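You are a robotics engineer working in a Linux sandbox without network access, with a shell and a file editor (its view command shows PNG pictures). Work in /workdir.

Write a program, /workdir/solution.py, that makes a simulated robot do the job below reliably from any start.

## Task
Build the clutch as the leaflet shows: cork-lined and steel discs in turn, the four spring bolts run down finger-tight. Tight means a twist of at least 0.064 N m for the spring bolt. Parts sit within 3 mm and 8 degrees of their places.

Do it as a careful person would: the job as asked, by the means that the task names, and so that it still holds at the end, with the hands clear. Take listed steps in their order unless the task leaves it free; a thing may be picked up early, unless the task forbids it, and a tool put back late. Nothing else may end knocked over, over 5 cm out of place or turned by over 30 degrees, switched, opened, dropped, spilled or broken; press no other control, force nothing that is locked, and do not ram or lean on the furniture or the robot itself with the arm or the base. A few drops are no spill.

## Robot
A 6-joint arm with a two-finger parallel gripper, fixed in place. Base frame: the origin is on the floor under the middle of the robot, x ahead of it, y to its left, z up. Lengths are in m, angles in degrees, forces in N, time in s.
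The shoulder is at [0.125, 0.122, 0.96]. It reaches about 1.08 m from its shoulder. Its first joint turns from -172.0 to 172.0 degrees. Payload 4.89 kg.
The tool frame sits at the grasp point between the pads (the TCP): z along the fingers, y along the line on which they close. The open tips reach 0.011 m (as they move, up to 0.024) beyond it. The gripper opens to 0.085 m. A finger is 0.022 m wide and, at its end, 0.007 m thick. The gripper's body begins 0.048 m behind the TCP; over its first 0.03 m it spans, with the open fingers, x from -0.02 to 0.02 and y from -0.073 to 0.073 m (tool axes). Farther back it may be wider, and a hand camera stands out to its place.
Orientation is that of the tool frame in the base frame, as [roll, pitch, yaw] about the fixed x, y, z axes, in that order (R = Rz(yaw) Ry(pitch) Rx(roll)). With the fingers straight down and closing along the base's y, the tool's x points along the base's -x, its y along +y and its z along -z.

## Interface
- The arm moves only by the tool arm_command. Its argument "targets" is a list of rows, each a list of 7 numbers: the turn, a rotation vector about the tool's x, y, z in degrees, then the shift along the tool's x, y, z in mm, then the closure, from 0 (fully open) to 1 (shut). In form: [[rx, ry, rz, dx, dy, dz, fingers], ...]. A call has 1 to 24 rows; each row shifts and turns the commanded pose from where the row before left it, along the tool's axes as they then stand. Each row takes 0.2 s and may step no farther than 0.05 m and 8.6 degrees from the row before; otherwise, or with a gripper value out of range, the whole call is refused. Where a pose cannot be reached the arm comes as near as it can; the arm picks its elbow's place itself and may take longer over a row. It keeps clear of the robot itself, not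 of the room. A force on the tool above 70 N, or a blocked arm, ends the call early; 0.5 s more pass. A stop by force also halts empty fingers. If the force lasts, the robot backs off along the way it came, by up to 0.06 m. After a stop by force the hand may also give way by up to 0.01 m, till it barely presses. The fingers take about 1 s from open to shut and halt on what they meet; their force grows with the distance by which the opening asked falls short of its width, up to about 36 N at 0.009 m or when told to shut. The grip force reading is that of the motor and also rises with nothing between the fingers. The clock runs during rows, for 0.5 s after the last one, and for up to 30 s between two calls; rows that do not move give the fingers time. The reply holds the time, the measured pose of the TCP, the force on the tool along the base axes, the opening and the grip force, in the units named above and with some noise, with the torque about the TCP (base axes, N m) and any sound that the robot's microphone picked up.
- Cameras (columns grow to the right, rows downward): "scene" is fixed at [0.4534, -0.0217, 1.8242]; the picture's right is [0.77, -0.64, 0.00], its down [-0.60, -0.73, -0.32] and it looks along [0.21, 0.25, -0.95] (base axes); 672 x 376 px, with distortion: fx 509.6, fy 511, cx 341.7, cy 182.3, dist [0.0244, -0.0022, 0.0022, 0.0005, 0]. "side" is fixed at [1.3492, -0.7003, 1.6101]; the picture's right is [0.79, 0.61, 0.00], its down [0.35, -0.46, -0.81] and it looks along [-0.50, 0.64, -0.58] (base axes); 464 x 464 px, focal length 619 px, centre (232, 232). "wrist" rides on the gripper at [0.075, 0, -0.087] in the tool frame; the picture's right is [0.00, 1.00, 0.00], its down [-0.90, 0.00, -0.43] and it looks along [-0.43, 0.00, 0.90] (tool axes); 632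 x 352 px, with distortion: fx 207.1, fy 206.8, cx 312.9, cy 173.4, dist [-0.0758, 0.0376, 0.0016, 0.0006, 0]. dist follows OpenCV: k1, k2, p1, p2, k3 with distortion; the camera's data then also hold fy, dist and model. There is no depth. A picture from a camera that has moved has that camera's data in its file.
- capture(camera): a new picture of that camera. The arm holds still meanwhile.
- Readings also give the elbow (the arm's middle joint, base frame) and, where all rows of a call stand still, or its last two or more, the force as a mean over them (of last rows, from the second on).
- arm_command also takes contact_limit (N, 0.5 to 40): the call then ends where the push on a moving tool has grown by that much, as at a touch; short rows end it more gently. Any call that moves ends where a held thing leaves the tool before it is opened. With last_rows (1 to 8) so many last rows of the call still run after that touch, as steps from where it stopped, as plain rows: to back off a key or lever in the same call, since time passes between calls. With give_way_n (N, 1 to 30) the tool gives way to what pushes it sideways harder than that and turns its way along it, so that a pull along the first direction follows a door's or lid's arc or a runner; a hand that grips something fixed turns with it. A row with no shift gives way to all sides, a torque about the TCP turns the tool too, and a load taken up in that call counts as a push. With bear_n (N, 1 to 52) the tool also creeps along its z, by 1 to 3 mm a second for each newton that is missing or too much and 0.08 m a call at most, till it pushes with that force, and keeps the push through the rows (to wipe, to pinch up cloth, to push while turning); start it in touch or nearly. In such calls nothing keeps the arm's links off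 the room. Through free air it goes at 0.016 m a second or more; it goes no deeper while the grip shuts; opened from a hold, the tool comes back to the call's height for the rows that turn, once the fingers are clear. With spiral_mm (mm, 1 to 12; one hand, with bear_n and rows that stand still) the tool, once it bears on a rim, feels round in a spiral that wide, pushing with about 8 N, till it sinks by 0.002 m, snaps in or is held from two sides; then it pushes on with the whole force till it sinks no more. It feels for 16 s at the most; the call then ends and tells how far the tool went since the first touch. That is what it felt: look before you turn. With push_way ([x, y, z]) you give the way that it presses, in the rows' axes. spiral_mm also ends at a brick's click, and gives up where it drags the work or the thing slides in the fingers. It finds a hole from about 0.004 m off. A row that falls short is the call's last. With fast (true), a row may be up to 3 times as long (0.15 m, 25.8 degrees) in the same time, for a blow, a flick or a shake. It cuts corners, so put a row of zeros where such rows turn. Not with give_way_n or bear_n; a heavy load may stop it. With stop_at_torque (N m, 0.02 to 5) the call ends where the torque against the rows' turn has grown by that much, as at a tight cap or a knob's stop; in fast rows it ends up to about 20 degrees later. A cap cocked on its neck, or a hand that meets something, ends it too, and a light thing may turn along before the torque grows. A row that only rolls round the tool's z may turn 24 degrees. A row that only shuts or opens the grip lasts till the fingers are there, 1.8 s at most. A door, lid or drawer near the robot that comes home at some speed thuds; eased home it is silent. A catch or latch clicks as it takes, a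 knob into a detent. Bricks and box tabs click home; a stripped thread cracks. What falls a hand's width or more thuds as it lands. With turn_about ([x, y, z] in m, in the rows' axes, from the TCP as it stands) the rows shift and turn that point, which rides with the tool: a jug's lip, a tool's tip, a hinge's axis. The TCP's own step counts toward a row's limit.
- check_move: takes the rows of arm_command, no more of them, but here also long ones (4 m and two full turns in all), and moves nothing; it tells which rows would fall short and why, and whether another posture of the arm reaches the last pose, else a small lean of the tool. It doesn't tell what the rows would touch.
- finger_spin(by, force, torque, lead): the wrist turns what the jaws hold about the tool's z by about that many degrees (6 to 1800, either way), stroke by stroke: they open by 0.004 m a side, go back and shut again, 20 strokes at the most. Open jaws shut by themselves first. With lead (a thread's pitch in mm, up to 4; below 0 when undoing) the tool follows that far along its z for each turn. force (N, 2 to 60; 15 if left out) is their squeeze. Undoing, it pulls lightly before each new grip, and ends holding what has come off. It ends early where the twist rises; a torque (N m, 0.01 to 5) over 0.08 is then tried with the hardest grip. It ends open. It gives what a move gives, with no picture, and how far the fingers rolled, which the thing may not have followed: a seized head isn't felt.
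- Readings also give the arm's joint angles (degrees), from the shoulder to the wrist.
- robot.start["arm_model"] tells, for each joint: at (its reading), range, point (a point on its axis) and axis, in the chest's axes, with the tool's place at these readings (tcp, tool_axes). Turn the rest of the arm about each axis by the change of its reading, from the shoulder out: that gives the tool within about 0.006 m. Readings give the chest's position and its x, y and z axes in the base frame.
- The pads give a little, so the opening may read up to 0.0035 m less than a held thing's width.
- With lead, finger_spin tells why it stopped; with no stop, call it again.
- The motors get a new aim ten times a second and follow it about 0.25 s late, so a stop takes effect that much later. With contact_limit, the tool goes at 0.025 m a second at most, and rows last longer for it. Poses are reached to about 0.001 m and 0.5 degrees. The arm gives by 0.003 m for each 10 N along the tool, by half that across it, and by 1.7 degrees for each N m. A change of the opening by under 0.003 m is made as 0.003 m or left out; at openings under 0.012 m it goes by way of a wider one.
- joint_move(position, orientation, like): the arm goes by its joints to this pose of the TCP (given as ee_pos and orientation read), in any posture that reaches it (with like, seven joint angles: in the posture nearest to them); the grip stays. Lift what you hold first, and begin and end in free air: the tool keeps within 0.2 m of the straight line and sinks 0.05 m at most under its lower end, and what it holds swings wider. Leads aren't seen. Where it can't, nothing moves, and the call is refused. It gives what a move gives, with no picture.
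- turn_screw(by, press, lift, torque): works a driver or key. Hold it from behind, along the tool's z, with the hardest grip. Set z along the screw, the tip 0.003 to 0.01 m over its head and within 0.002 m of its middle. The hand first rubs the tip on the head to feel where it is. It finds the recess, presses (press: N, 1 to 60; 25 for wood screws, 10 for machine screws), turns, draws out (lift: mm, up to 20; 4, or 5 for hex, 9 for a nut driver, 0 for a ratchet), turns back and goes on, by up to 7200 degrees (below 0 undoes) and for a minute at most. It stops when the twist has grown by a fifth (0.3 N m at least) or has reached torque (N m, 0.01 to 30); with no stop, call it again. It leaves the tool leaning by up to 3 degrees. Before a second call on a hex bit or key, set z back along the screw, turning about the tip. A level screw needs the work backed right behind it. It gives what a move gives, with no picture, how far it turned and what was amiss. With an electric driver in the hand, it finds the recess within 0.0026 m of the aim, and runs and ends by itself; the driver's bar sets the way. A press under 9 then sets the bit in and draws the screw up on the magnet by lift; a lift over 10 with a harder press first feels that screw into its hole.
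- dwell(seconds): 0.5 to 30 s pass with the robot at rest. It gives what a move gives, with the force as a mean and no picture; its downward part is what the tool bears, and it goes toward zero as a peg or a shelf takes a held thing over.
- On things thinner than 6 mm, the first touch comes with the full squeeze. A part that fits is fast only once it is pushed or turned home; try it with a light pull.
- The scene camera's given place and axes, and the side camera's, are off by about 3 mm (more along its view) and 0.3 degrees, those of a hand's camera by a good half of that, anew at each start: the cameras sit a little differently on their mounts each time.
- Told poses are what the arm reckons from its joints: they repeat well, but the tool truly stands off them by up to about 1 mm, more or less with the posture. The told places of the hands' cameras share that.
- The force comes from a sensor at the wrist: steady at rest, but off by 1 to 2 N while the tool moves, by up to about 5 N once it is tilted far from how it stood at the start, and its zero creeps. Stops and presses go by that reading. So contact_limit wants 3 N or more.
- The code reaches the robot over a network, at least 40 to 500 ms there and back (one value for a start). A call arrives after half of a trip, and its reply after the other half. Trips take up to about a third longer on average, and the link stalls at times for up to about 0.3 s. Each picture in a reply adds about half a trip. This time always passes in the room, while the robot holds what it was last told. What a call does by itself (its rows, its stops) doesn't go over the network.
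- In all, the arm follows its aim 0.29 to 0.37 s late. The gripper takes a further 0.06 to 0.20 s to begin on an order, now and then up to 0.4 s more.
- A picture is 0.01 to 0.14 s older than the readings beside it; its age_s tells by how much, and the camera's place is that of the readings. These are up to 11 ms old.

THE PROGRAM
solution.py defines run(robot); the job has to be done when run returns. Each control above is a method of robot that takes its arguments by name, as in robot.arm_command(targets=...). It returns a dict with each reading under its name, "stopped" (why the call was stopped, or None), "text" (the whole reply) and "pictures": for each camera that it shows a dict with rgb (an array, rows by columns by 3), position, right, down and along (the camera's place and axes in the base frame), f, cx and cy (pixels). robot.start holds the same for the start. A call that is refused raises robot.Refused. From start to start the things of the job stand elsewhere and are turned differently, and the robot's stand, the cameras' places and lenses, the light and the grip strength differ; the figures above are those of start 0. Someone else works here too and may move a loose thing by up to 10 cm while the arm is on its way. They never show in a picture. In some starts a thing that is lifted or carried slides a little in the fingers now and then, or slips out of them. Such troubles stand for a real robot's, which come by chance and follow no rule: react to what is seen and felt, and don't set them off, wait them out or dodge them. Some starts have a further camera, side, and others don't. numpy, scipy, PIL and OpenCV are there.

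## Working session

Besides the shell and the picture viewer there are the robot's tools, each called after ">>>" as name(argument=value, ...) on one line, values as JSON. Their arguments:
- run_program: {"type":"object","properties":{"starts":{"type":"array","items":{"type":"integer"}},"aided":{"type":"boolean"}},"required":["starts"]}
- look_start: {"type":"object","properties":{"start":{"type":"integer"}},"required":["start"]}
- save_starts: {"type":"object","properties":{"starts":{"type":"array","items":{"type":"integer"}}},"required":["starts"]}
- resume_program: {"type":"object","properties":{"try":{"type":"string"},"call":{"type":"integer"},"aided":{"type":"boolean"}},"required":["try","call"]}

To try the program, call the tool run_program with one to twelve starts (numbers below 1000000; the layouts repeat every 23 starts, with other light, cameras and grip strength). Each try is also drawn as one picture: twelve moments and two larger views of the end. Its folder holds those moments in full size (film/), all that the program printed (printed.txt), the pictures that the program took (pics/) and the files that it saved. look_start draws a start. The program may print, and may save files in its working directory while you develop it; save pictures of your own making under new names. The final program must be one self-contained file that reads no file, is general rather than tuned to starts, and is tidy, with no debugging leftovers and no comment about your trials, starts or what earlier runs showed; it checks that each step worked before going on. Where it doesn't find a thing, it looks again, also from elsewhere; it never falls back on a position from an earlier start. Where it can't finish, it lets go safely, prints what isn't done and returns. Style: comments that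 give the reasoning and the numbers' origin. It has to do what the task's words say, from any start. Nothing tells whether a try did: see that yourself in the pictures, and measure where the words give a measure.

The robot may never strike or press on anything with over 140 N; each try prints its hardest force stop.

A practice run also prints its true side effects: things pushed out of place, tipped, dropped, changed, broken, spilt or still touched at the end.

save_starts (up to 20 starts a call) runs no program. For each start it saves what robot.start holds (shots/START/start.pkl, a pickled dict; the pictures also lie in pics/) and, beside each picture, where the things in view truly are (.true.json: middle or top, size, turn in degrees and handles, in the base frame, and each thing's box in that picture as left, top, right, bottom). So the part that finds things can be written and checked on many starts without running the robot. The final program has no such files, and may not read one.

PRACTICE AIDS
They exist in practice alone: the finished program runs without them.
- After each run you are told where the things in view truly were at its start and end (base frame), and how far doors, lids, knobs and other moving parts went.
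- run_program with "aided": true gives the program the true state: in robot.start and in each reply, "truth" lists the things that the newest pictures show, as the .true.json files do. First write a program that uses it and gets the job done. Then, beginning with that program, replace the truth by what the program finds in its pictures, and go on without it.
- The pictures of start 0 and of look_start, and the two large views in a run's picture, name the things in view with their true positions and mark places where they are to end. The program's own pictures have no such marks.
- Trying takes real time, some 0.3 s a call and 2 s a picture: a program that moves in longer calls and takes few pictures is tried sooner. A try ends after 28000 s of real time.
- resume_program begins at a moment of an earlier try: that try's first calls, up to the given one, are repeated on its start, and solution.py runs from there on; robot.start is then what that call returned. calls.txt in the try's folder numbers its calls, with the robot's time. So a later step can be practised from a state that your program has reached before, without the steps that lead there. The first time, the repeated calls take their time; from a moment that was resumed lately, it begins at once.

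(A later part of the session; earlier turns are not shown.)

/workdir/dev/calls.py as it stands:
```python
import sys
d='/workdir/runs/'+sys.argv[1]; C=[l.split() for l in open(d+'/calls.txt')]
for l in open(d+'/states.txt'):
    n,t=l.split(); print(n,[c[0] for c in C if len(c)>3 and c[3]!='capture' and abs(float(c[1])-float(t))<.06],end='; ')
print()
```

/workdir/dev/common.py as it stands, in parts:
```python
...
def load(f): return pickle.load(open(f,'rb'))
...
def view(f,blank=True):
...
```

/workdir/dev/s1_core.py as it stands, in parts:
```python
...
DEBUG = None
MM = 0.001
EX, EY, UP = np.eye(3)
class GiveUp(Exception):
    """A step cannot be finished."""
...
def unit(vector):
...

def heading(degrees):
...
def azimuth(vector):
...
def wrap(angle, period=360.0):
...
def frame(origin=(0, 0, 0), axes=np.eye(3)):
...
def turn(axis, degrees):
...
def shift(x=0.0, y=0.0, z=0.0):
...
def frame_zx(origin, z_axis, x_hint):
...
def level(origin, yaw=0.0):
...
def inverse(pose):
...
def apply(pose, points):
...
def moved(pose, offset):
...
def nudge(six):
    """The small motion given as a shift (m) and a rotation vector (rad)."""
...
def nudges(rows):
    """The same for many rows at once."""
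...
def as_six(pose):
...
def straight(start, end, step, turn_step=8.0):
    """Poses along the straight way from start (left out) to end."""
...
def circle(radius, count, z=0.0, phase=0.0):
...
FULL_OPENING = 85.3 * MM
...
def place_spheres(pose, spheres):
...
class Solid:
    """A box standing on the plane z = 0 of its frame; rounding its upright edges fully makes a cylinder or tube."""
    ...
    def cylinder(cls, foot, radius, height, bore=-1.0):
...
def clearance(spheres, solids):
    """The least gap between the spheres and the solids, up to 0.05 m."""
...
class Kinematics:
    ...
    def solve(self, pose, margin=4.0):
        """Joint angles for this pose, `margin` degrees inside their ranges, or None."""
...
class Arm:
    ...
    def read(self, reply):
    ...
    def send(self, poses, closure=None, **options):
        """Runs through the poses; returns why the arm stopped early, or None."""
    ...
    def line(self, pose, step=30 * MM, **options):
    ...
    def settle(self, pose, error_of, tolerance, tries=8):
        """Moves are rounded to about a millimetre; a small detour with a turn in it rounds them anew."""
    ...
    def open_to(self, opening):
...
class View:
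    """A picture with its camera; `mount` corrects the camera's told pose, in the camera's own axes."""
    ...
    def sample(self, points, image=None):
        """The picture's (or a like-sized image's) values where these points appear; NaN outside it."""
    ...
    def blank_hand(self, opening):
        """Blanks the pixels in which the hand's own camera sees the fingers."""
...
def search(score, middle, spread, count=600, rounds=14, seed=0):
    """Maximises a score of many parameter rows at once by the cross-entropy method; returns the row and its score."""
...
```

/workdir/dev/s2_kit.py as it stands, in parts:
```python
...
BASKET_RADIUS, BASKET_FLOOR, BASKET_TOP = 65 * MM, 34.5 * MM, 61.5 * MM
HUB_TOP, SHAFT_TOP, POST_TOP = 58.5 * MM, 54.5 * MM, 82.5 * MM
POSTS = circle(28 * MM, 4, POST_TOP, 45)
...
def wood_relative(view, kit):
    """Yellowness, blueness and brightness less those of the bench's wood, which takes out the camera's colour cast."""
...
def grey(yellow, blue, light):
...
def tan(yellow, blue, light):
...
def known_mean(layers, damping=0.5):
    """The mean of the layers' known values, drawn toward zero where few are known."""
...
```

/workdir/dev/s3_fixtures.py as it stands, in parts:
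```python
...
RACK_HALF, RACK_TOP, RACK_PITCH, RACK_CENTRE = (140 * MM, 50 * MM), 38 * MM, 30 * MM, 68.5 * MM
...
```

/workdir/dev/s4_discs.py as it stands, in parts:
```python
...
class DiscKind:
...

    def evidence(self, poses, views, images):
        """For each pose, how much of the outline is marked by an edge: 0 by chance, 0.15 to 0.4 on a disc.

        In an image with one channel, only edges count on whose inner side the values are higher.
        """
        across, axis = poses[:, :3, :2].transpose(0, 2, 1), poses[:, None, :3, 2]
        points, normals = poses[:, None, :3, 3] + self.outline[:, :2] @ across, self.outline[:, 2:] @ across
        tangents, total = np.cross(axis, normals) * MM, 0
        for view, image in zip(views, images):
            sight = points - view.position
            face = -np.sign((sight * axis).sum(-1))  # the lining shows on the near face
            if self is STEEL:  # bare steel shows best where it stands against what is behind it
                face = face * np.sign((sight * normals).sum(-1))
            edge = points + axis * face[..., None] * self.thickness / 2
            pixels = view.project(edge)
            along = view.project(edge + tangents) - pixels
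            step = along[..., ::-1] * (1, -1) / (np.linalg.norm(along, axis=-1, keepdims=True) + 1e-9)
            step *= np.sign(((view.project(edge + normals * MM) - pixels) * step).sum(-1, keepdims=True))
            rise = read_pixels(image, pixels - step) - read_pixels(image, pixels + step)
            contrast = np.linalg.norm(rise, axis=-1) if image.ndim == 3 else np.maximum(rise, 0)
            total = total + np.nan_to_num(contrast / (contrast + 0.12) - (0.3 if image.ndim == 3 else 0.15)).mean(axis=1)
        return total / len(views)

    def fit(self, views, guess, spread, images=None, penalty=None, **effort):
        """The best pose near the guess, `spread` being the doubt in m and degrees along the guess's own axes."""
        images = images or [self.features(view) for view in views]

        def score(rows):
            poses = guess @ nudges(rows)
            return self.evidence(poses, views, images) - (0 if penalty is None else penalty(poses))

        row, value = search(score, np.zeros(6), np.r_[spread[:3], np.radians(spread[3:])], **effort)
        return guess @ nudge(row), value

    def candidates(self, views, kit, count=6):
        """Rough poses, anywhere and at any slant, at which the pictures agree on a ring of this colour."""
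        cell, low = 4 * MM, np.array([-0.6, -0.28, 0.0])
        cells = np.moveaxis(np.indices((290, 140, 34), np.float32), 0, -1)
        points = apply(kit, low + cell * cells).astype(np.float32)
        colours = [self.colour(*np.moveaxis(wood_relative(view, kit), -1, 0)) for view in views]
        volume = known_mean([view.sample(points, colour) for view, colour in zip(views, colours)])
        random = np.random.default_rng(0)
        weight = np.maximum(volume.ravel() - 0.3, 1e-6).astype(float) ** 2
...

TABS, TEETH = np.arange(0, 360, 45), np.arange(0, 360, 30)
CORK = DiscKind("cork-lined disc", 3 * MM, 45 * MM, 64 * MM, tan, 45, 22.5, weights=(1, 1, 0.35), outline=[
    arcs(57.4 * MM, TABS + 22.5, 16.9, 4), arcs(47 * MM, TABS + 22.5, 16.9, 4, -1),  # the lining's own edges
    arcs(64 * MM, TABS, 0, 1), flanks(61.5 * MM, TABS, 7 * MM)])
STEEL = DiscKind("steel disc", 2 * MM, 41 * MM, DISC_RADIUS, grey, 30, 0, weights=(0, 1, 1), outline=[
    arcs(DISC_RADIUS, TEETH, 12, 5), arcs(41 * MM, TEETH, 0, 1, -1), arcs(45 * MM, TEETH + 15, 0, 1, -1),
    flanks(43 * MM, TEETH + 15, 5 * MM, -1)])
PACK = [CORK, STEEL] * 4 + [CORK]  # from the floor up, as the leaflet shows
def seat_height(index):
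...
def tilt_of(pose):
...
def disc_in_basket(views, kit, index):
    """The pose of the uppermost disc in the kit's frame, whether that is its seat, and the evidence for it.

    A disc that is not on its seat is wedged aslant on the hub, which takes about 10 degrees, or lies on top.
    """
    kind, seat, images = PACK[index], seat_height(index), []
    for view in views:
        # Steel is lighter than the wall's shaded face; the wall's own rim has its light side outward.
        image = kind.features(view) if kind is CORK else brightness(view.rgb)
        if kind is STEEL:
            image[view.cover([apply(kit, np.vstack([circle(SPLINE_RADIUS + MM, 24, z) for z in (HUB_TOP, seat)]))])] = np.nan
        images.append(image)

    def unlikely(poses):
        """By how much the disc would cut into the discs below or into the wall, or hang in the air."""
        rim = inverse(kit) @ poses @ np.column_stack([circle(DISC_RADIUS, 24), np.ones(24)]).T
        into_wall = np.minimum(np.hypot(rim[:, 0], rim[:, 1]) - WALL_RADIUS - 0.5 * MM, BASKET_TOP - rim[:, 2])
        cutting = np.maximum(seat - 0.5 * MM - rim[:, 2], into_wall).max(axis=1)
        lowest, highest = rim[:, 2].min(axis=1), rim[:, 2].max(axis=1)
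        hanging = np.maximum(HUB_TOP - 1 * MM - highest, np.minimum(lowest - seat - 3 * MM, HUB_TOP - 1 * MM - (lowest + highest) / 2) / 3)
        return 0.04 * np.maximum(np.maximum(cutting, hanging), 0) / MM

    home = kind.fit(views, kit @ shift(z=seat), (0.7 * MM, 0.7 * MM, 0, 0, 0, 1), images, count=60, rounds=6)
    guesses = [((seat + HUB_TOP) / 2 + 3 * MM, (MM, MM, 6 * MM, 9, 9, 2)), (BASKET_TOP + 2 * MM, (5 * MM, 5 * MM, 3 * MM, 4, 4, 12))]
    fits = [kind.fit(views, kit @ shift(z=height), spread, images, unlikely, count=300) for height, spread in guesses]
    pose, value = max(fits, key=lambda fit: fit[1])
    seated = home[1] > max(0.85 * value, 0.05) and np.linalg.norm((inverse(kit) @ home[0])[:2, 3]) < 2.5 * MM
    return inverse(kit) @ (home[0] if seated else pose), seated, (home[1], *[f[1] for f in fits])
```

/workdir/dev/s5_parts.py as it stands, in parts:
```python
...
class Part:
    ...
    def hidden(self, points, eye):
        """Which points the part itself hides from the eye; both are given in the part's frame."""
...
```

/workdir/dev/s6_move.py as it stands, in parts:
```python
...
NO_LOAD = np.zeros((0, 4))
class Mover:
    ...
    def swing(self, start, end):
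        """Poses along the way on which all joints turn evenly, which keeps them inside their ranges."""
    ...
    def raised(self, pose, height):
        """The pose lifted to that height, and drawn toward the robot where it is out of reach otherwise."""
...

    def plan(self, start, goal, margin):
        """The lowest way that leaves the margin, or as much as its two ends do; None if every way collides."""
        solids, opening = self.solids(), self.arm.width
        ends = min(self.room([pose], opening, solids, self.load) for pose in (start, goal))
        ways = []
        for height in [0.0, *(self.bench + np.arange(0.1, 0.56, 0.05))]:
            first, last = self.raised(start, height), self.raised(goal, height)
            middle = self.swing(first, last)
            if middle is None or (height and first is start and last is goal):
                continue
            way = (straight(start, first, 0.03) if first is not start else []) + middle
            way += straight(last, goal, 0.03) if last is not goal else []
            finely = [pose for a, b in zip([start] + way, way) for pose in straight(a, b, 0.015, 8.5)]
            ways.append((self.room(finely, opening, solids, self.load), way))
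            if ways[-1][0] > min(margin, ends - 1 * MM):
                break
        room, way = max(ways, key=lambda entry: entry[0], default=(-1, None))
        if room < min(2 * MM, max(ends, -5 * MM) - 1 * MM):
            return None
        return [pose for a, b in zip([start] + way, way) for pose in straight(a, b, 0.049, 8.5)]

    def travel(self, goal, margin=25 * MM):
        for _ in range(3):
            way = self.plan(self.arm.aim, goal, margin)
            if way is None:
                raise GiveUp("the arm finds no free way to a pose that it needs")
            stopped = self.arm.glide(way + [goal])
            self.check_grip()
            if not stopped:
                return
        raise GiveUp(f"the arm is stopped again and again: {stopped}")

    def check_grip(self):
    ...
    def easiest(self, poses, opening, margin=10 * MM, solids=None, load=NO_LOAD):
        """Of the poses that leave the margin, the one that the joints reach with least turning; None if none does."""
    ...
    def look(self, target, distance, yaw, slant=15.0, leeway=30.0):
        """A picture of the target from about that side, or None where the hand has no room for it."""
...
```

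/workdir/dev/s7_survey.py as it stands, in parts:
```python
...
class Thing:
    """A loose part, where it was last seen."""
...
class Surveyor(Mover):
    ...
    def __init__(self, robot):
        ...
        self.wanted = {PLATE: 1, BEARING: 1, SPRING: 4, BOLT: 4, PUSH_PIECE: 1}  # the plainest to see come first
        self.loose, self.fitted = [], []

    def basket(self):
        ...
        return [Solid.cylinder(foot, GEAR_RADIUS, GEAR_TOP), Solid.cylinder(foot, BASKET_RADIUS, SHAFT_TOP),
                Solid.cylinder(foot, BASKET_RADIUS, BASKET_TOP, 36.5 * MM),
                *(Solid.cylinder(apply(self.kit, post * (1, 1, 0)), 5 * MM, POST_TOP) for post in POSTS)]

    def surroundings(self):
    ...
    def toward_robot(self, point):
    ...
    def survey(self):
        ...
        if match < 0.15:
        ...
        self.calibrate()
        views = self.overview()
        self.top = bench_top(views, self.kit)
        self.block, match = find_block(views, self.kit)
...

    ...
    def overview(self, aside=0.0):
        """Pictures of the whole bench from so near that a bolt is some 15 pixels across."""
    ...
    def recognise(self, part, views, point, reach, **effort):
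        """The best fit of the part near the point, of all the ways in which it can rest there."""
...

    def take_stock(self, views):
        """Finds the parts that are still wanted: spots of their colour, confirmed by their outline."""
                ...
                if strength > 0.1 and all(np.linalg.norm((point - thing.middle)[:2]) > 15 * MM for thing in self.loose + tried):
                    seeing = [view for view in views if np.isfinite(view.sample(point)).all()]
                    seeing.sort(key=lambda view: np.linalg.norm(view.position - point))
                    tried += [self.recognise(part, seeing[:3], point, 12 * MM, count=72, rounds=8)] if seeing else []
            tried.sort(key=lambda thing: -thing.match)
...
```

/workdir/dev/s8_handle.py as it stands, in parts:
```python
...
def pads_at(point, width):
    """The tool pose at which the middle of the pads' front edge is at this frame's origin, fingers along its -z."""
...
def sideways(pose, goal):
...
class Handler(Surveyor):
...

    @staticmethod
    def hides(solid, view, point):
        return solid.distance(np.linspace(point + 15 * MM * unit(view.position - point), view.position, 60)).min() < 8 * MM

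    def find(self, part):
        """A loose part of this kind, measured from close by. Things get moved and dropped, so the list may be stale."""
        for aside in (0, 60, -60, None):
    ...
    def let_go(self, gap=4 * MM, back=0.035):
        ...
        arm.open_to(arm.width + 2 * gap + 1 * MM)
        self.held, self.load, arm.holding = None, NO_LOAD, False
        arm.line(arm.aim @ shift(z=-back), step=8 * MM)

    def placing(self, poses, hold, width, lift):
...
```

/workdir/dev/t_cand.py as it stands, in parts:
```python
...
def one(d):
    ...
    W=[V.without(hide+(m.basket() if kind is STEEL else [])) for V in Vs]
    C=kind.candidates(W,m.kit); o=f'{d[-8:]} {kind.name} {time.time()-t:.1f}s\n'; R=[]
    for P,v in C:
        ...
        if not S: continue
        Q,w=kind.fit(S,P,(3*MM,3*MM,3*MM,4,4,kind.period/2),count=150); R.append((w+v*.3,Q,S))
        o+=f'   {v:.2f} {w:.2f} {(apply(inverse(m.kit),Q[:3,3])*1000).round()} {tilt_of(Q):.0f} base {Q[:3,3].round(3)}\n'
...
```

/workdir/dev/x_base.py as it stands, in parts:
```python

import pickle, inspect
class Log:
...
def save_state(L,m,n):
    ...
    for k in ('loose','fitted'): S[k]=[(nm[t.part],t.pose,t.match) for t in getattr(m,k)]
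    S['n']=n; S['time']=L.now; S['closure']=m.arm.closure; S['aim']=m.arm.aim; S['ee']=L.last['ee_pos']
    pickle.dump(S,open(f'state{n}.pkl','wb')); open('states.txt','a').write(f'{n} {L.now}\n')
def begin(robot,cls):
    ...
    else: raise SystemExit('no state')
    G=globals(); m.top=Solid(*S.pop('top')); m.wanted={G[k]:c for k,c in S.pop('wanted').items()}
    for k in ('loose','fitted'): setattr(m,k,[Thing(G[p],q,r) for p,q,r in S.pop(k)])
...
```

View /workdir/v/a.png

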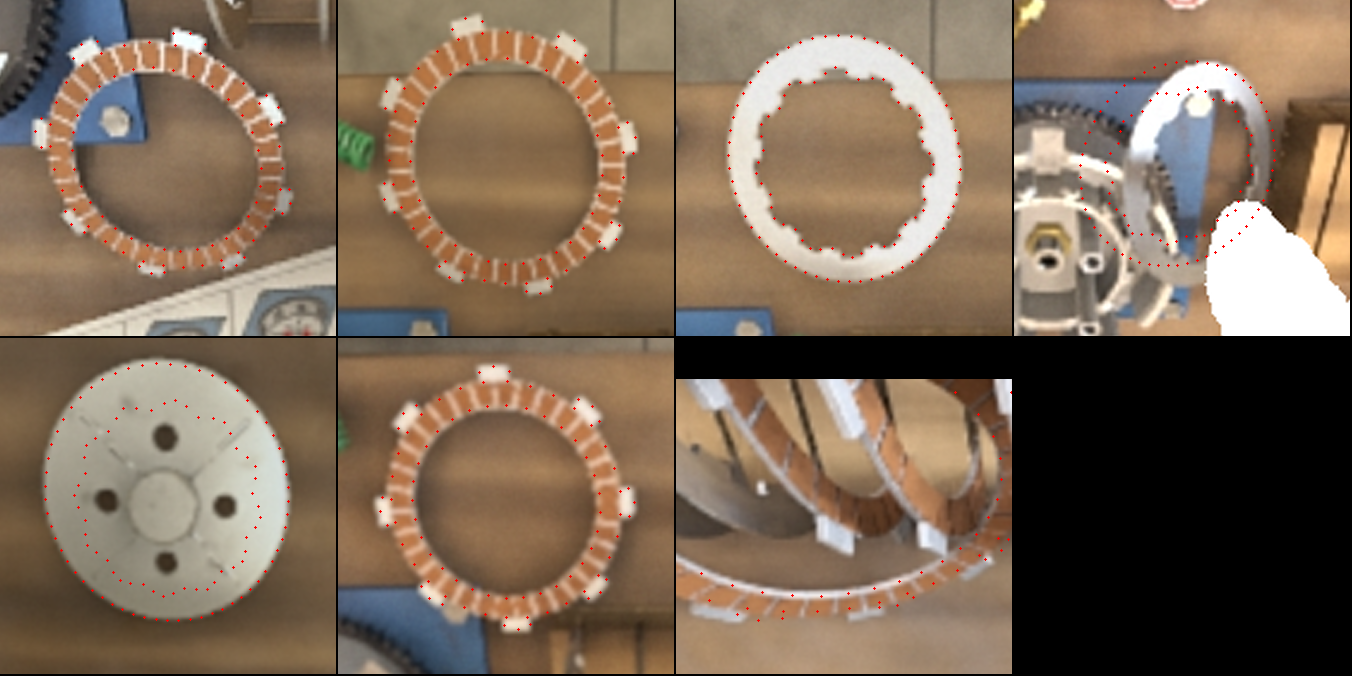

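```bash
cd /workdir/dev; python3 - <<'E'
s=open('s4_discs.py').read()
i=s.index("    def candidates("); j=s.index("TABS, TEETH =")
s=s[:i]+'''    def candidates(self, views, earlier, kit, count=6):
        """Rough poses, anywhere and at any slant, of a ring of this colour that the earlier pictures do not show."""
        def colour_in_space(views):
            colours = [self.colour(*np.moveaxis(wood_relative(view, kit), -1, 0)) for view in views]
            return known_mean([view.sample(points, colour) for view, colour in zip(views, colours)], 1.0)

        def score(poses):
            ring, inside, outside = (poses[:, None, :3, 3] + circle(radius, 24) @ poses[:, :3, :3].transpose(0, 2, 1)
                                     for radius in (51 * MM, 33 * MM, 70 * MM))
            on, within, without = (ndimage.map_coordinates(volume, np.moveaxis(np.abs(places - low), -1, 0) / cell, order=1)
                                   for places in (ring, inside, outside))
            return (on - (within + without) / 2).mean(axis=1) + 20 * np.minimum(ring[..., 2].min(axis=1), 0)

        cell, low = 4 * MM, np.array([-0.55, -0.26, 0.0])
        cells = low + cell * np.moveaxis(np.indices((260, 130, 34)), 0, -1)
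        points = apply(kit, cells).astype(np.float32)
        volume = np.maximum(colour_in_space(views) - colour_in_space(earlier), 0)
        random, weight = np.random.default_rng(0), (volume.ravel().astype(float) + 1e-6) ** 4
        on_ring = cells.reshape(-1, 3)[random.choice(weight.size, 80000, p=weight / weight.sum())]
        poses = nudges(np.hstack([on_ring, Rotation.from_quat(random.normal(size=(len(on_ring), 4))).as_rotvec()]))
        poses[::4] = nudges(np.hstack([on_ring[::4], np.outer(random.uniform(0, 2 * np.pi, len(on_ring[::4])), UP)]))  # lying flat
        poses = poses @ shift(x=-51 * MM)
        scores, found = score(poses), []
        for _ in range(count):
            guess = poses[np.argmax(scores)]
            spread = np.array([4 * MM, 4 * MM, 4 * MM, 0.1, 0.1, 0])
            row, value = search(lambda rows: score(guess @ nudges(rows)), np.zeros(6), spread, count=120, rounds=8)
            found.append((kit @ guess @ nudge(row), value))
            alike = np.abs(poses[:, :3, 2] @ guess[:3, 2]) > 0.95
            scores[alike & (np.linalg.norm((poses - guess)[:, :3, 3], axis=1) < 25 * MM)] = -1
        return found


'''+s[j:]
open('s4_discs.py','w').write(s)
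s=open('t_cand.py').read()
s=s.replace("C=kind.candidates(W,m.kit)","E=[view(f) for f in sorted(glob.glob(d+'/c*_find.pkl')) if 'overview' in load(f)['who']]; C=kind.candidates(Vs,E,m.kit)").replace("(3*MM,3*MM,3*MM,4,4,kind.period/2),count=150","(4*MM,4*MM,4*MM,6,6,kind.period/2),count=240")
open('t_cand.py','w').write(s)
E
python3 t_cand.py 2>&1 | tail -60
```

```text
4_start0 cork-lined disc 3.0s
   0.44 0.34 [-100.   96.    7.] 4 base [0.679 0.339 0.757]
   0.42 0.34 [-100.   96.    6.] 4 base [0.679 0.339 0.757]
   0.35 0.34 [-100.   96.    7.] 4 base [0.679 0.339 0.757]
   0.29 0.33 [-101.   95.    7.] 4 base [0.678 0.339 0.757]
   0.31 0.34 [-100.   96.    6.] 4 base [0.679 0.339 0.757]
   0.21 0.22 [-102.   96.   10.] 11 base [0.677 0.34  0.761]
6.0
_start10 cork-lined disc 3.2s
   0.31 0.33 [-129. -153.    2.] 0 base [0.446 0.292 0.752]
   0.27 0.33 [-129. -153.    2.] 0 base [0.446 0.292 0.752]
   0.23 0.32 [-129. -153.    3.] 1 base [0.447 0.292 0.752]
   0.21 0.32 [-129. -153.    3.] 1 base [0.446 0.292 0.752]
   0.25 0.33 [-129. -153.    2.] 0 base [0.446 0.292 0.752]
   0.21 0.32 [-129. -153.    2.] 1 base [0.447 0.291 0.752]
6.2
_start13 steel disc 3.3s
   0.57 0.40 [-137. -155.    2.] 1 base [0.44  0.294 0.752]
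   0.49 0.40 [-137. -155.    2.] 1 base [0.44  0.294 0.753]
   0.43 0.40 [-137. -155.    2.] 0 base [0.44  0.294 0.752]
   0.33 0.18 [-138. -155.    8.] 9 base [0.439 0.295 0.758]
   0.37 0.40 [-137. -155.    2.] 1 base [0.44  0.294 0.752]
   0.26 0.08 [-140. -159.   20.] 27 base [0.436 0.293 0.77 ]
7.0
4_start3 steel disc 3.2s
   0.38 0.35 [-81. -40.  36.] 37 base [0.596 0.302 0.787]
   0.29 0.29 [-79. -39.  35.] 38 base [0.598 0.301 0.785]
   0.36 0.35 [-81. -40.  36.] 37 base [0.596 0.302 0.787]
   0.30 0.27 [-83. -41.  39.] 41 base [0.595 0.302 0.789]
   0.31 0.33 [-81. -41.  36.] 39 base [0.596 0.301 0.787]
   0.30 0.19 [-76. -38.  28.] 24 base [0.602 0.3   0.778]
7.1
4_start4 steel disc 3.0s
   0.35 0.33 [-81. -41.  37.] 38 base [0.596 0.23  0.787]
   0.33 0.33 [-81. -41.  37.] 38 base [0.596 0.23  0.787]
   0.26 0.18 [-74. -38.  22.] 12 base [0.604 0.227 0.772]
   0.34 0.33 [-81. -41.  37.] 38 base [0.596 0.23  0.787]
   0.29 0.33 [-81. -41.  37.] 38 base [0.596 0.23  0.787]
   0.29 0.33 [-81. -41.  37.] 38 base [0.596 0.23  0.787]
6.7
4_start6 cork-lined disc 3.0s
   0.22 0.31 [-112. -125.    9.] 6 base [ 0.546 -0.09   0.76 ]
   0.21 0.32 [-113. -125.    9.] 6 base [ 0.546 -0.09   0.76 ]
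   0.20 0.32 [-113. -125.    9.] 6 base [ 0.546 -0.09   0.76 ]
   0.16 0.32 [-113. -125.    9.] 6 base [ 0.546 -0.09   0.76 ]
   0.20 0.32 [-113. -125.    9.] 6 base [ 0.546 -0.09   0.76 ]
   0.18 0.32 [-113. -125.    9.] 6 base [ 0.546 -0.09   0.76 ]
5.9
4_start7 cork-lined disc 2.7s
   0.21 0.17 [-277.   29.   95.] 62 base [0.578 0.417 0.846]
   0.19 0.17 [-277.   29.   95.] 62 base [0.578 0.417 0.846]
   0.12 0.08 [-248.    6.   76.] 65 base [0.582 0.38  0.827]
   0.20 0.17 [-277.   29.   95.] 62 base [0.578 0.417 0.846]
   0.11 0.08 [-221.    7.   68.] 86 base [0.601 0.362 0.819]
   0.11 0.03 [-282.   53.  103.] 80 base [0.591 0.437 0.854]
5.1
```

```bash
cd /workdir/dev; cat > t_seat.py <<'E'
from common import *
import re
out={}
for f in sorted(glob.glob('/workdir/runs/01[23]*/c*_res*_0.pkl'))+[f for f in sorted(glob.glob('/workdir/runs/023*/c*_d?.pkl')) if 'see_basket' in load(f)['who']]:
    V=view(f); kit=V.kit; i=int(re.search(r'(res|_d)(\d)',f[-14:]).group(2))
    if np.linalg.norm((V.position-kit[:3,3])[:2])>.02: continue
    R=wood_relative(V,kit); ring=V.sample(apply(kit,circle(.0535,72,seat_height(i)+.001)),R)
    out.setdefault(i,[]).append((np.nanmean(tan(*ring.T)),np.nanmedian(ring[:,1]),np.nanmean(grey(*ring.T))))
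for i in sorted(out): print(i,' '.join('%.2f/%.2f'%v[:2] for v in out[i]))
E
python3 t_seat.py
```

```text
0 0.38/-0.11 0.19/0.16 0.23/0.03 0.14/0.27 0.17/0.25 0.28/0.01 0.24/0.19 0.25/0.07 0.18/0.28 0.32/-0.05 0.34/-0.12 0.47/-0.22 0.50/-0.20 0.62/-0.28 0.27/0.18 0.23/0.15 0.24/0.19 0.23/0.19 0.23/0.18 0.27/-0.05 0.65/-0.32
1 0.00/0.33 0.00/0.30 0.00/0.30 0.00/0.35 0.00/0.28 0.00/0.31 0.00/0.42 0.00/0.25 0.00/0.32 0.00/0.36 0.00/0.27 0.00/0.32 0.00/0.22 0.00/0.23 0.00/0.25 0.00/0.25
2 0.20/0.19 0.61/-0.28 0.64/-0.29 0.28/-0.01 0.31/0.06 0.60/-0.28 0.51/-0.25 0.67/-0.31 0.63/-0.30 0.24/0.03 0.66/-0.33
3 0.00/0.31 0.00/0.38 0.00/0.34 0.00/0.31 0.00/0.41
4 0.59/-0.28 0.30/-0.03 0.65/-0.32 0.62/-0.32 0.58/-0.25
5 0.00/0.32 0.00/0.36 0.00/0.32 0.00/0.47
6 0.59/-0.28 0.66/-0.33 0.64/-0.32 0.61/-0.28
7 0.00/0.37 0.00/0.33 0.00/0.32 0.00/0.49
8 0.61/-0.30 0.65/-0.33 0.65/-0.34 0.62/-0.30
```

```bash
cd /workdir/dev; python3 - <<'E'
s=open('s4_discs.py').read()
s=s.replace("def evidence(self, poses, views, images):","def evidence(self, poses, views, images, floor=0.0):")
s=s.replace("In an image with one channel, only edges count on whose inner side the values are higher.","In an image with one channel, only edges count on whose inner side the values are higher. What lies under\n        the height `floor` is taken to be hidden.")
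s=s.replace("total = total + np.nan_to_num(contrast / (contrast + 0.12) - (0.3 if image.ndim == 3 else 0.15)).mean(axis=1)\n        return total / len(views)",
"total = total + np.nan_to_num(contrast / (contrast + 0.12) - (0.3 if image.ndim == 3 else 0.15))\n        shown = points[..., 2] > floor\n        return (total * shown).sum(axis=1) / np.maximum(shown.sum(axis=1), 1) / len(views)")
s=s.replace("images=None, penalty=None, **effort","images=None, penalty=None, floor=0.0, **effort").replace("self.evidence(poses, views, images) -","self.evidence(poses, views, images, floor) -")
i=s.index("    seated = home[1]")
s=s[:i]+'''    lining = np.mean([np.nanmean(view.sample(apply(kit, circle(53.5 * MM, 72, seat + MM)), tan(*np.moveaxis(wood_relative(view, kit), -1, 0))))
                      for view in views[:1]])  # about 0.6 with a cork-lined disc uppermost, 0 with a steel one
    if DEBUG: DEBUG('  ring', np.round([home[1], *[f[1] for f in fits], lining], 2))
    covers = lining > 0.3 if kind is CORK else lining < 0.12
    if covers and home[1] > max(0.85 * value, 0.05) and np.linalg.norm((inverse(kit) @ home[0])[:2, 3]) < 2.5 * MM:
        return inverse(kit) @ home[0], True
    return (inverse(kit) @ pose if value > (0.2 if kind is CORK else 0.1) else None), False
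'''
s=s.replace("The pose of the uppermost disc in the kit's frame, whether that is its seat, and the evidence for it.","The pose of this disc of the pack in the kit's frame, None if it is not there, and whether that is its seat.")
open('s4_discs.py','w').write(s)

s=open('s6_move.py').read()
i=s.index("    def plan("); j=s.index("    def travel(")
s=s[:i]+'''    def plan(self, start, goal, margin):
        """The lowest way that leaves the margin, or as much as its two ends do; None if every way collides."""
        def way_at(*heights):
            first, last = (self.raised(pose, height) for pose, height in zip((start, goal), heights))
            middle = self.swing(first, last)
            if middle is None:
                return -1.0, heights, None
            way = (straight(start, first, 0.03) if first is not start else []) + middle
            way += straight(last, goal, 0.03) if last is not goal else []
            finely = [pose for a, b in zip([start] + way, way) for pose in straight(a, b, 0.012, 6.0)]
            return self.room(finely, opening, solids, self.load), heights, way

        solids, opening = self.solids(), self.arm.width
        ends = min(self.room([pose], opening, solids, self.load) for pose in (start, goal))
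        enough, ways, lowest = min(margin, ends - 1 * MM), [], min(start[2, 3], goal[2, 3])
        for height in np.arange(lowest, max(lowest + 0.1, self.bench + 0.6), 0.03):
            ways.append(way_at(height, height))
            if ways[-1][0] > enough:
                break
        room, heights, way = max(ways, key=lambda entry: entry[0])
        if room < min(2 * MM, max(ends, -5 * MM) - 1 * MM):
            return None
        for end, pose in ((1, goal), (0, start)) if len(self.load) else ():  # what slips should not fall far
            while heights[end] > pose[2, 3] and (lower := way_at(*(heights - 0.02 * np.eye(2)[end])))[0] > enough:
                room, heights, way = lower
        return [pose for a, b in zip([start] + way, way) for pose in straight(a, b, 0.049, 8.5)]

'''+s[j:]
open('s6_move.py','w').write(s)

s=open('s7_survey.py').read()
s=s.replace("        views = self.overview()\n        self.top","        views = self.first_views = self.overview()\n        self.top")
s=s.replace("self.loose, self.fitted = [], []","self.loose, self.fitted, self.first_views = [], [], []")
s=s.replace("""                Solid.cylinder(foot, BASKET_RADIUS, BASKET_TOP, 36.5 * MM),
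                *(Solid.cylinder(apply(self.kit, post * (1, 1, 0)), 5 * MM, POST_TOP) for post in POSTS)]
""","""                Solid.cylinder(foot, BASKET_RADIUS, BASKET_TOP, 36.5 * MM), *self.posts()]

    def posts(self):
        return [Solid.cylinder(apply(self.kit, post * (1, 1, 0)), 5 * MM, POST_TOP) for post in POSTS]
""")
open('s7_survey.py','w').write(s)
E
cat > s9_discs.py <<'E'


# ---------------------------------------------------------------- laying the discs into the basket

class DiscGrip:
    """A way to hold a disc: the tool's pose in a frame at the disc's middle, whose x points away from the hand."""

    def __init__(self, kind, by_faces, roll=0):
        self.by_faces = by_faces
        if by_faces:  # between two tabs, the tips reaching in to the lining's inner edge
            self.angles, self.width, self.opening = kind.plain, kind.thickness, 16 * MM
            self.tool = frame_zx((-69 * MM, 0, 0), EX, EY)
        else:  # across the ring at a tab or tooth; the flat inner pad bridges the curve
            self.angles, self.width = np.arange(0, 360, kind.period), kind.reach - kind.inner + 1 * MM
            self.opening = self.width + 8 * MM
            self.tool = pads_at(level((self.width / 2 - kind.reach, 0, -kind.thickness / 2), 90 + roll), self.width)

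    def frames(self, pose):
        return [pose @ turn(UP, angle) @ turn(EX, flip) for angle in self.angles for flip in (0, 180)]


class DiscLayer(Handler):
    """Carries the discs from the rack into the basket and sees each one onto its seat."""

    def in_slot(self, kind, slot):
        """The pose of the disc in this slot, seen from the rack's open end; None if the slot is empty."""
        guess = self.rack @ shift(slot * RACK_PITCH, 0, RACK_CENTRE) @ turn(EY, -90) @ turn(UP, kind.plain[0])
        outward = azimuth(self.rack[:3, 0] * (1 if kind is STEEL else -1))
        views = [self.look(guess[:3, 3] + 15 * MM * UP, 0.19, outward + side, 42) for side in (-25, 25)]
        views = [view for view in views if view is not None]
        if not views:
            return None

        def leaning(poses):
            return 0.3 * np.abs(poses[:, 2, 2]) + 5 * np.abs(poses[:, 2, 3] - guess[2, 3])

        pose, match = kind.fit(views, guess, (1 * MM, 3 * MM, 4 * MM, 2, 1, kind.period / 3), None, leaning, self.bench + RACK_TOP)
        off = as_six(inverse(guess) @ pose)
        if DEBUG: DEBUG('rack', slot, round(float(match), 2), (off * [1e3, 1e3, 1e3, 57, 57, 57]).round(1))
        if match < 0.15 or np.linalg.norm(off[:3]) > 12 * MM:
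            return None
        self.rack = moved(self.rack, (pose - guess)[:3, 3] * (1, 1, 0) / 2)
        spin = wrap(np.degrees(off[5]), kind.period)  # the fit is good to 2 degrees, the rack holds a disc truer than that
        return pose @ turn(UP, -spin) if abs(spin) < 3 else pose

    def find_stray(self, kind):
        """Searches the bench for a disc that was not there at first, and measures its pose from close by."""
        for aside in (0, 60, -60):
            self.arm.open_to(FULL_OPENING)
            views, fits = self.overview(aside), []
            for guess, strength in kind.candidates(views, self.first_views, self.kit):
                seeing = self.nearest_seeing(views, guess[:3, 3], 4)
                if seeing and np.linalg.norm(apply(inverse(self.kit), guess[:3, 3]) - (0, 0, 0.045)) > 15 * MM:
                    pose, match = kind.fit(seeing, guess, (4 * MM, 4 * MM, 4 * MM, 6, 6, kind.period / 2), count=240)
                    fits.append((match + 0.3 * strength, pose))
            match, pose = max(fits, key=lambda fit: fit[0], default=(0, None))
            if DEBUG: DEBUG('stray', np.round([fit[0] for fit in fits], 2))
            if match > 0.17:
                self.loose.append(Thing(kind, pose))
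                yaw = azimuth(pose[:3, 2] * np.sign(pose[2, 2])) if tilt_of(pose) > 20 else self.toward_robot(pose[:3, 3])
                views = [self.look(pose[:3, 3], 0.19, yaw + side, 30, leeway=40) for side in (-70, 0, 70)]
                views = [view for view in views if view is not None] or self.nearest_seeing(views, pose[:3, 3], 4)
                self.loose.pop()
                pose, match = kind.fit(views, pose, (2 * MM, 2 * MM, 2 * MM, 2, 2, kind.period / 3))
                if DEBUG: DEBUG(' close', round(float(match), 2), (apply(inverse(self.kit), pose[:3, 3]) * 1000).round(1), round(tilt_of(pose)))
                if match > 0.12:
                    return pose
        raise GiveUp(f"a {kind.name} has gone astray and is not to be found")

    def disc_grasps(self, kind, pose):
        """Grips with their frames: those with room first, and of these the ones by the faces and nearest to the plumb line."""
        solids, found = self.solids(), []
        for grip in (DiscGrip(kind, True), DiscGrip(kind, False), DiscGrip(kind, False, 180)):
            for disc in grip.frames(pose):
                tool = disc @ grip.tool
                joints = self.kinematics.solve(tool)
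                if joints is not None and tool[2, 2] < 0.1:
                    room = self.room([tool @ shift(z=-back) for back in (2.5 * MM, 0.015, 0.035)], grip.opening, solids)
                    turning = abs(joints[5] - self.arm.joints[5]) / 3600
                    found += [(min(room / (3 * MM), 1) + 0.5 * (grip.by_faces - tool[2, 2]) - turning, grip, disc)] if room > 0.5 * MM else []
        return [entry[1:] for entry in sorted(found, key=lambda entry: -entry[0])]

    def take_disc(self, kind, pose, skip=0):
        """Grips the disc and lifts it clear; returns the grip, or None if the fingers missed it."""
        arm = self.arm
        self.loose.append(Thing(kind, pose))
        arm.open_to(16 * MM)
        self.loose.pop()
        grasps = self.disc_grasps(kind, pose)
        if not grasps:
            raise GiveUp(f"the fingers have no room at a {kind.name}")
        grip, disc = grasps[skip % len(grasps)]
        tool, self.loose = disc @ grip.tool, self.loose + [Thing(kind, pose)]
        start = tool @ shift(z=-0.035)
        arm.open_to(grip.opening)
        self.travel(start)
        self.loose.pop()
        arm.settle(start, lambda now: np.abs((inverse(start) @ now)[:2, 3] * (1, 0.5)).max(), 0.4 * MM)
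        arm.line(tool @ shift(z=0 if grip.by_faces else 2 * MM), step=6 * MM, contact_limit=4)
        off = (inverse(tool) @ arm.pose)[:3, 3]
        if off[2] > -3 * MM:
            arm.open_to(0)
        if DEBUG: DEBUG('take', grip.by_faces, round(tool[2, 2], 2), arm.width, (off * 1000).round(1))
        if not max(grip.width - 3.5 * MM, 1 * MM) < arm.width < grip.width + 2 * MM:
            arm.open_to(grip.opening)
            arm.line(start, step=8 * MM)
            return None
        self.held, arm.holding = Thing(kind, inverse(grip.tool @ frame(off * (1, 0, 1)))), True
        self.load = place_spheres(self.held.pose, kind.spheres())
        ways = [UP, -tool[:3, 2], unit(UP - 0.99 * pose[2, 2] * pose[:3, 2]), pose[:3, 2] * np.sign(pose[2, 2])]
        spheres, solids = place_spheres(arm.pose, self.load), self.solids()
        way = max(ways, key=lambda way: 2 * MM * way[2] + sum(
            min(clearance(spheres + np.r_[way * far, 0], solids), 5 * MM) for far in (0.015, 0.03, 0.045)))
        arm.line(moved(arm.aim, 0.045 * way), step=10 * MM, contact_limit=15)
        self.check_grip()
        return grip

    def lay_in(self, kind, grip):
        """Dips the disc's far side between hub and wall, which lines it up, and lets it go.

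        At a slope of 15 degrees, and no less, the lower finger clears the wall.
        """
        arm, hold = self.arm, self.held.pose
        discs = [self.kit @ turn(UP, angle) @ shift(1 * MM, 0, 64 * MM) @ turn(EY, 15) @ turn(EX, flip)
                 for angle in grip.angles for flip in (0, 180)]
        solids = self.solids(but=self.basket) + self.posts()
        tools = [disc @ inverse(hold) for disc in discs]
        tools = [tool for tool in tools if tool[2, 2] < 0 and self.room([tool], grip.opening, solids) > (10 if grip.by_faces else 2) * MM]
        goal = self.easiest([moved(tool, 0.04 * UP) for tool in tools], grip.opening, 0, solids)
        if goal is None:
            raise GiveUp(f"the hand has no room to lay a {kind.name} in")
        self.travel(goal, 12 * MM)
        above, goal = moved(goal, -0.022 * UP), moved(goal, -0.04 * UP)
        arm.line(above)
        arm.settle(above, lambda pose: sideways(pose @ hold, goal @ hold), 0.6 * MM)
        self.check_grip()
        arm.line(goal, step=1.5 * MM, contact_limit=4)
        self.check_grip()
        if DEBUG: DEBUG('dip', round(azimuth(self.kit[:3, :3].T @ (goal @ hold)[:3, 0])), round((arm.pose - goal)[2, 3] * 1000, 1))
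        if grip.by_faces:
            self.forget_load()
            arm.send([moved(arm.aim, 1 * MM * UP), moved(arm.aim, 2 * MM * UP)], closure=1 - 13 * MM / FULL_OPENING)
            arm.line(arm.aim @ shift(z=-0.021), step=3 * MM)
            arm.line(moved(arm.aim @ shift(z=-0.02), 0.04 * UP))
        else:
            self.let_go()

    def press_rim(self, pose, seat):
        """Presses a slanting disc's high side down, one finger between hub and wall and the other outside the basket.

        With its pad's face at a radius of 57.5 mm the finger just clears both the wall and the splines.
        """
        arm, opening, toward = self.arm, 18 * MM, azimuth(-pose[:3, 2] * np.sign(pose[2, 2]))
        tip = apply(self.kit, (57.5 * MM + opening / 2) * heading(toward) + (seat + 8 * MM) * UP)
        tools = [pads_at(level(tip, azimuth(self.kit[:3, 0]) + toward + side), opening) for side in (-90, 90)]
        goal = self.easiest(tools, opening, 3 * MM, self.solids(but=self.basket))
        if goal is None:
            raise GiveUp("the hand has no room to press a disc down")
        arm.open_to(opening)
        above = moved(goal, (0.08 - seat) * UP)
        self.travel(above, 10 * MM)
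        arm.settle(above, lambda now: sideways(now, goal), 0.4 * MM)
        arm.line(goal, step=2 * MM, contact_limit=12)
        if DEBUG: DEBUG('press', round(toward), round((arm.pose - goal)[2, 3] * 1000, 1))
        arm.line(above, step=10 * MM)

    def shuffle(self, kind, pose):
        """Slides and turns a disc that lies on top with both fingertips, till its tabs or teeth find their slots."""
        arm = self.arm
        spin = wrap(azimuth(pose[:3, 0]), kind.period)
        top = self.kit @ frame(pose[:3, 3] + kind.thickness / 2 * UP)
        tools = [pads_at(top @ turn(UP, azimuth(pose[:3, 3]) + side), FULL_OPENING) for side in (0, 180, 30, -30, 150, -150)]
        tools = [tool for tool in tools if self.kinematics.solve(tool, margin=8 + abs(spin)) is not None]
        tool = self.easiest(tools, FULL_OPENING, 3 * MM, self.solids(but=self.basket))
        if tool is None:
            raise GiveUp("the hand has no room to slide a disc")
        self.travel(moved(tool, 0.03 * UP), 10 * MM)
        if arm.line(moved(tool, -3 * MM * UP), step=2 * MM, contact_limit=4):
            pressing = inverse(top) @ moved(arm.aim, -2 * MM * UP)  # the arm's give turns 2 mm into some 6 N
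            centred = self.kit @ shift(z=pose[2, 3] + kind.thickness / 2) @ turn(UP, -spin)
            way = straight(top, centred, 1.5 * MM, 1.5)
            way += [centred @ frame(step) @ turn(UP, twist) for twist in (2, -2, 0) for step in circle(1.5 * MM, 6)]
            arm.send([top @ pressing] + [step @ pressing for step in way], contact_limit=20)
        if DEBUG: DEBUG('shuffle', round(spin, 1), arm.reply['stopped'], round((arm.pose - tool)[2, 3] * 1000, 1), arm.force)
        arm.line(moved(arm.aim, 0.035 * UP), step=10 * MM)

    def see_basket(self, index):
        self.arm.open_to(FULL_OPENING)
        middle, front = apply(self.kit, (0, 0, HUB_TOP)), azimuth(-self.kit[:3, 1])
        views = []
        for distance, side, slant in ((0.16, 0, 0), (0.17, 90, 25)):
            views += filter(None, [self.look(middle, distance, front + side, slant, leeway=90)])
            pose, seated = disc_in_basket(views, self.kit, index) if views else (None, False)
            if seated:
                break
        if DEBUG: DEBUG('see', seated, *([] if pose is None else [(pose[:3, 3] * 1000).round(1), round(tilt_of(pose)), round(azimuth(-pose[:3, 2] * np.sign(pose[2, 2])))]))
        if DEBUG: self.note(None)
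        return pose, seated

    def seat(self, index):
        """Works a disc that is on the basket down to its seat; returns whether it is there, and else its pose if seen."""
        for _ in range(9):
            pose, seated = self.see_basket(index)
            if seated or pose is None or np.linalg.norm(pose[:2, 3]) > 15 * MM:
                break
            if tilt_of(pose) < 7 and pose[2, 3] > HUB_TOP - 2 * MM:
                self.shuffle(PACK[index], pose)
            else:
                self.press_rim(pose, seat_height(index))
        return seated, None if pose is None else self.kit @ pose

    def lay_disc(self, index):
        kind, pose, misses = PACK[index], None, 0
        slot = (min if kind is CORK else max)((slot for slot in self.racked if (slot > 0) == (kind is STEEL)), default=None)
        for _ in range(8):
            if pose is None and slot is not None:  # a disc that slips early drops back into its slot
                self.racked.add(slot)
                pose = self.in_slot(kind, slot)
                self.racked.remove(slot)
            pose = self.find_stray(kind) if pose is None else pose
            try:
                grip = self.take_disc(kind, pose, misses)
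                if grip is None:
                    pose, misses = None, misses + 1
                    continue
                self.lay_in(kind, grip)
            except Lost:
                if DEBUG: DEBUG('LOST')
                self.recover()
            seated, pose = self.seat(index)
            if seated:
                return
        raise GiveUp(f"the {kind.name} will not go onto its seat")
E
python3 - <<'E'
s=open('/workdir/dev/s9_discs.py').read()
s=s.replace("""        self.loose.append(Thing(kind, pose))
        arm.open_to(16 * MM)
        self.loose.pop()
        grasps""","        grasps")
s=s.replace("""                views = [self.look(pose[:3, 3], 0.19, yaw + side, 30, leeway=40) for side in (-70, 0, 70)]
                views = [view for view in views if view is not None] or self.nearest""","""                close = [self.look(pose[:3, 3], 0.19, yaw + side, 30, leeway=40) for side in (-70, 0, 70)]
                views = [view for view in close if view is not None] or self.nearest""")
open('/workdir/dev/s9_discs.py','w').write(s)
s=open('/workdir/dev/s8_handle.py').read()
s=s.replace("""        self.held, self.load, arm.holding = None, NO_LOAD, False
        arm.line(arm.aim @ shift(z=-back), step=8 * MM)
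""","""        self.forget_load()
        arm.line(arm.aim @ shift(z=-back), step=8 * MM)

    def forget_load(self):
        self.held, self.load, self.arm.holding = None, NO_LOAD, False

    def recover(self):
        \"\"\"After a slip: draws the fingers clear of wherever the part has come to rest.\"\"\"
        self.forget_load()
        self.arm.line(self.raised(self.arm.aim, max(self.arm.aim[2, 3] + 0.03, self.bench + 0.19)), step=15 * MM, contact_limit=15)
""")
open('/workdir/dev/s8_handle.py','w').write(s)
s=open('/workdir/dev/s7_survey.py').read()
s=s.replace("""                    seeing = [view for view in views if np.isfinite(view.sample(point)).all()]
                    seeing.sort(key=lambda view: np.linalg.norm(view.position - point))
                    tried += [self.recognise(part, seeing[:3],""","""                    seeing = self.nearest_seeing(views, point, 3)
                    tried += [self.recognise(part, seeing,""")
s=s.replace("    def take_stock(","""    @staticmethod
    def nearest_seeing(views, point, count):
        seeing = [view for view in views if np.isfinite(view.sample(point)).all()]
        return sorted(seeing, key=lambda view: np.linalg.norm(view.position - point))[:count]

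    def take_stock(""")
open('/workdir/dev/s7_survey.py','w').write(s)
s=open('/workdir/dev/x_base.py').read()
s=s.replace("    G=globals(); m.top","""    d=os.path.dirname(f); first=S.pop('first',d)
    m.first_views=[]; m.first=first
    for g in sorted(glob.glob(first+'/c*_find.pkl')):
        p=pickle.load(open(g,'rb'))
        if 'overview' in p['who']: V=View(p,p['mount']); V.blank_hand(p['width']); m.first_views.append(V)
    G=globals(); m.top""").replace("import pickle, inspect","import pickle, inspect, os")
s=s.replace("    S['n']=n;","    if hasattr(m,'first'): S['first']=m.first\n    S['n']=n;")
open('/workdir/dev/x_base.py','w').write(s)
E
cat > x_disc.py <<'E'

def run(robot):
    global DEBUG
    out=open('out.txt','w',buffering=1); DEBUG=lambda *a: print(*a,file=out)
    try: go(robot)
    except (GiveUp,Lost) as e: DEBUG('END',repr(e))
class X(DiscLayer):
    def note(m,tag):
        L=m.robot
        t=[t for t in L.truth if t['name']==m.kind.name and t['tilt']<60]
        if t:
            t=max(t,key=lambda t:t['centre'][2]); DEBUG('   T',(apply(inverse(m.kit),t['centre'])*1000).round(1),t['tilt'],round(t['yaw']-azimuth(m.kit[:3,0])))
def go(robot):
    L,m,a,first=begin(robot,X)
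    m.kind=kind=CORK if len([s for s in m.racked if s<=0])<5 else STEEL
    if kind is STEEL: PACK[0]=STEEL
    P=m.find_stray(kind); g=m.take_disc(kind,P)
    if g: m.lay_in(kind,g); m.seat(0)
E
./build.sh x_base.py x_disc.py; for s in 0 10 13 3 6 7; do python3 calls.py 024_start$s; done
```

```text
1768 ../solution.py
0 ['62']; 
0 ['64']; 
0 ['64']; 
0 ['62']; 
0 ['66']; 
0 ['61']; 
```

>>> resume_program(try="024_start10", call=64, aided=true)

```text
start 10: the program ran to its end; ended at 197 s after 42 calls; force stops 0; side effects: none; picture: runs/025_start10/film.png
truly, at the start (base frame, m): cork-lined disc middle [0.357, 0.569, 0.819], turned 45.0 degrees; steel disc middle [0.463, 0.463, 0.818], turned 135.0 degrees; cork-lined disc middle [0.378, 0.548, 0.819], turned 45.0 degrees; steel disc middle [0.484, 0.442, 0.818], turned 135.0 degrees; cork-lined disc middle [0.4, 0.527, 0.819], turned 45.0 degrees; steel disc middle [0.506, 0.421, 0.818], turned 135.0 degrees; cork-lined disc middle [0.421, 0.506, 0.819], turned 45.0 degrees; steel disc middle [0.527, 0.4, 0.818], turned -45.0 degrees; cork-lined disc middle [0.442, 0.484, 0.819], turned 45.0 degrees; push piece middle [0.813, 0.071, 0.765], turned 110.0 degrees; release bearing middle [0.805, -0.071, 0.754], turned 116.0 degrees; pressure plate middle [0.776, 0.217, 0.76], turned -146.0 degrees; clutch spring middle [0.528, 0.262, 0.763], turned 58.0 degrees; clutch spring middle [0.555, 0.176, 0.763], turned 105.0 degrees; clutch spring middle [0.606, 0.178, 0.763], turned 141.0 degrees; clutch spring middle [0.714, 0.141, 0.763], turned -165.0 degrees
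truly, at the end (base frame, m): cork-lined disc middle [0.647, 0.308, 0.786], turned 0.0 degrees; steel disc middle [0.463, 0.463, 0.818], turned 135.0 degrees; cork-lined disc middle [0.378, 0.548, 0.819], turned 45.0 degrees; steel disc middle [0.484, 0.442, 0.818], turned 135.0 degrees; cork-lined disc middle [0.4, 0.527, 0.819], turned 45.0 degrees; steel disc middle [0.506, 0.421, 0.818], turned 135.0 degrees; cork-lined disc middle [0.421, 0.506, 0.819], turned 45.0 degrees; steel disc middle [0.527, 0.4, 0.818], turned -45.0 degrees; cork-lined disc middle [0.442, 0.484, 0.819], turned 45.0 degrees; push piece middle [0.813, 0.071, 0.765], turned 110.0 degrees; release bearing middle [0.805, -0.071, 0.754], turned 116.0 degrees; pressure plate middle [0.776, 0.217, 0.76], turned -146.0 degrees; clutch spring middle [0.492, 0.229, 0.759], turned 18.0 degrees; clutch spring middle [0.555, 0.176, 0.763], turned 105.0 degrees; clutch spring middle [0.606, 0.178, 0.763], turned 141.0 degrees; clutch spring middle [0.714, 0.141, 0.763], turned -165.0 degrees
```

>>> resume_program(try="024_start3", call=62, aided=true)

```text
start 3: the program ran to its end; ended at 192 s after 38 calls; force stops 0; side effects: none; picture: runs/026_start3/film.png
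truly, at the start (base frame, m): cork-lined disc middle [0.392, 0.534, 0.819], turned 45.0 degrees; steel disc middle [0.499, 0.428, 0.818], turned 135.0 degrees; cork-lined disc middle [0.414, 0.513, 0.819], turned 45.0 degrees; steel disc middle [0.52, 0.406, 0.818], turned 135.0 degrees; cork-lined disc middle [0.435, 0.491, 0.819], turned 45.0 degrees; steel disc middle [0.541, 0.385, 0.818], turned 135.0 degrees; cork-lined disc middle [0.456, 0.47, 0.819], turned 45.0 degrees; steel disc middle [0.562, 0.364, 0.818], turned -45.0 degrees; cork-lined disc middle [0.477, 0.449, 0.819], turned 45.0 degrees; push piece middle [0.951, 0.131, 0.765], turned 33.0 degrees; release bearing middle [0.54, 0.227, 0.754], turned -77.0 degrees; pressure plate middle [0.824, 0.201, 0.76], turned 82.0 degrees; clutch spring middle [0.564, 0.153, 0.763], turned 49.0 degrees; clutch spring middle [1.041, 0.109, 0.763], turned 46.0 degrees; clutch spring middle [0.771, 0.1, 0.763], turned 70.0 degrees; clutch spring middle [0.669, 0.108, 0.763], turned -133.0 degrees
truly, at the end (base frame, m):
```

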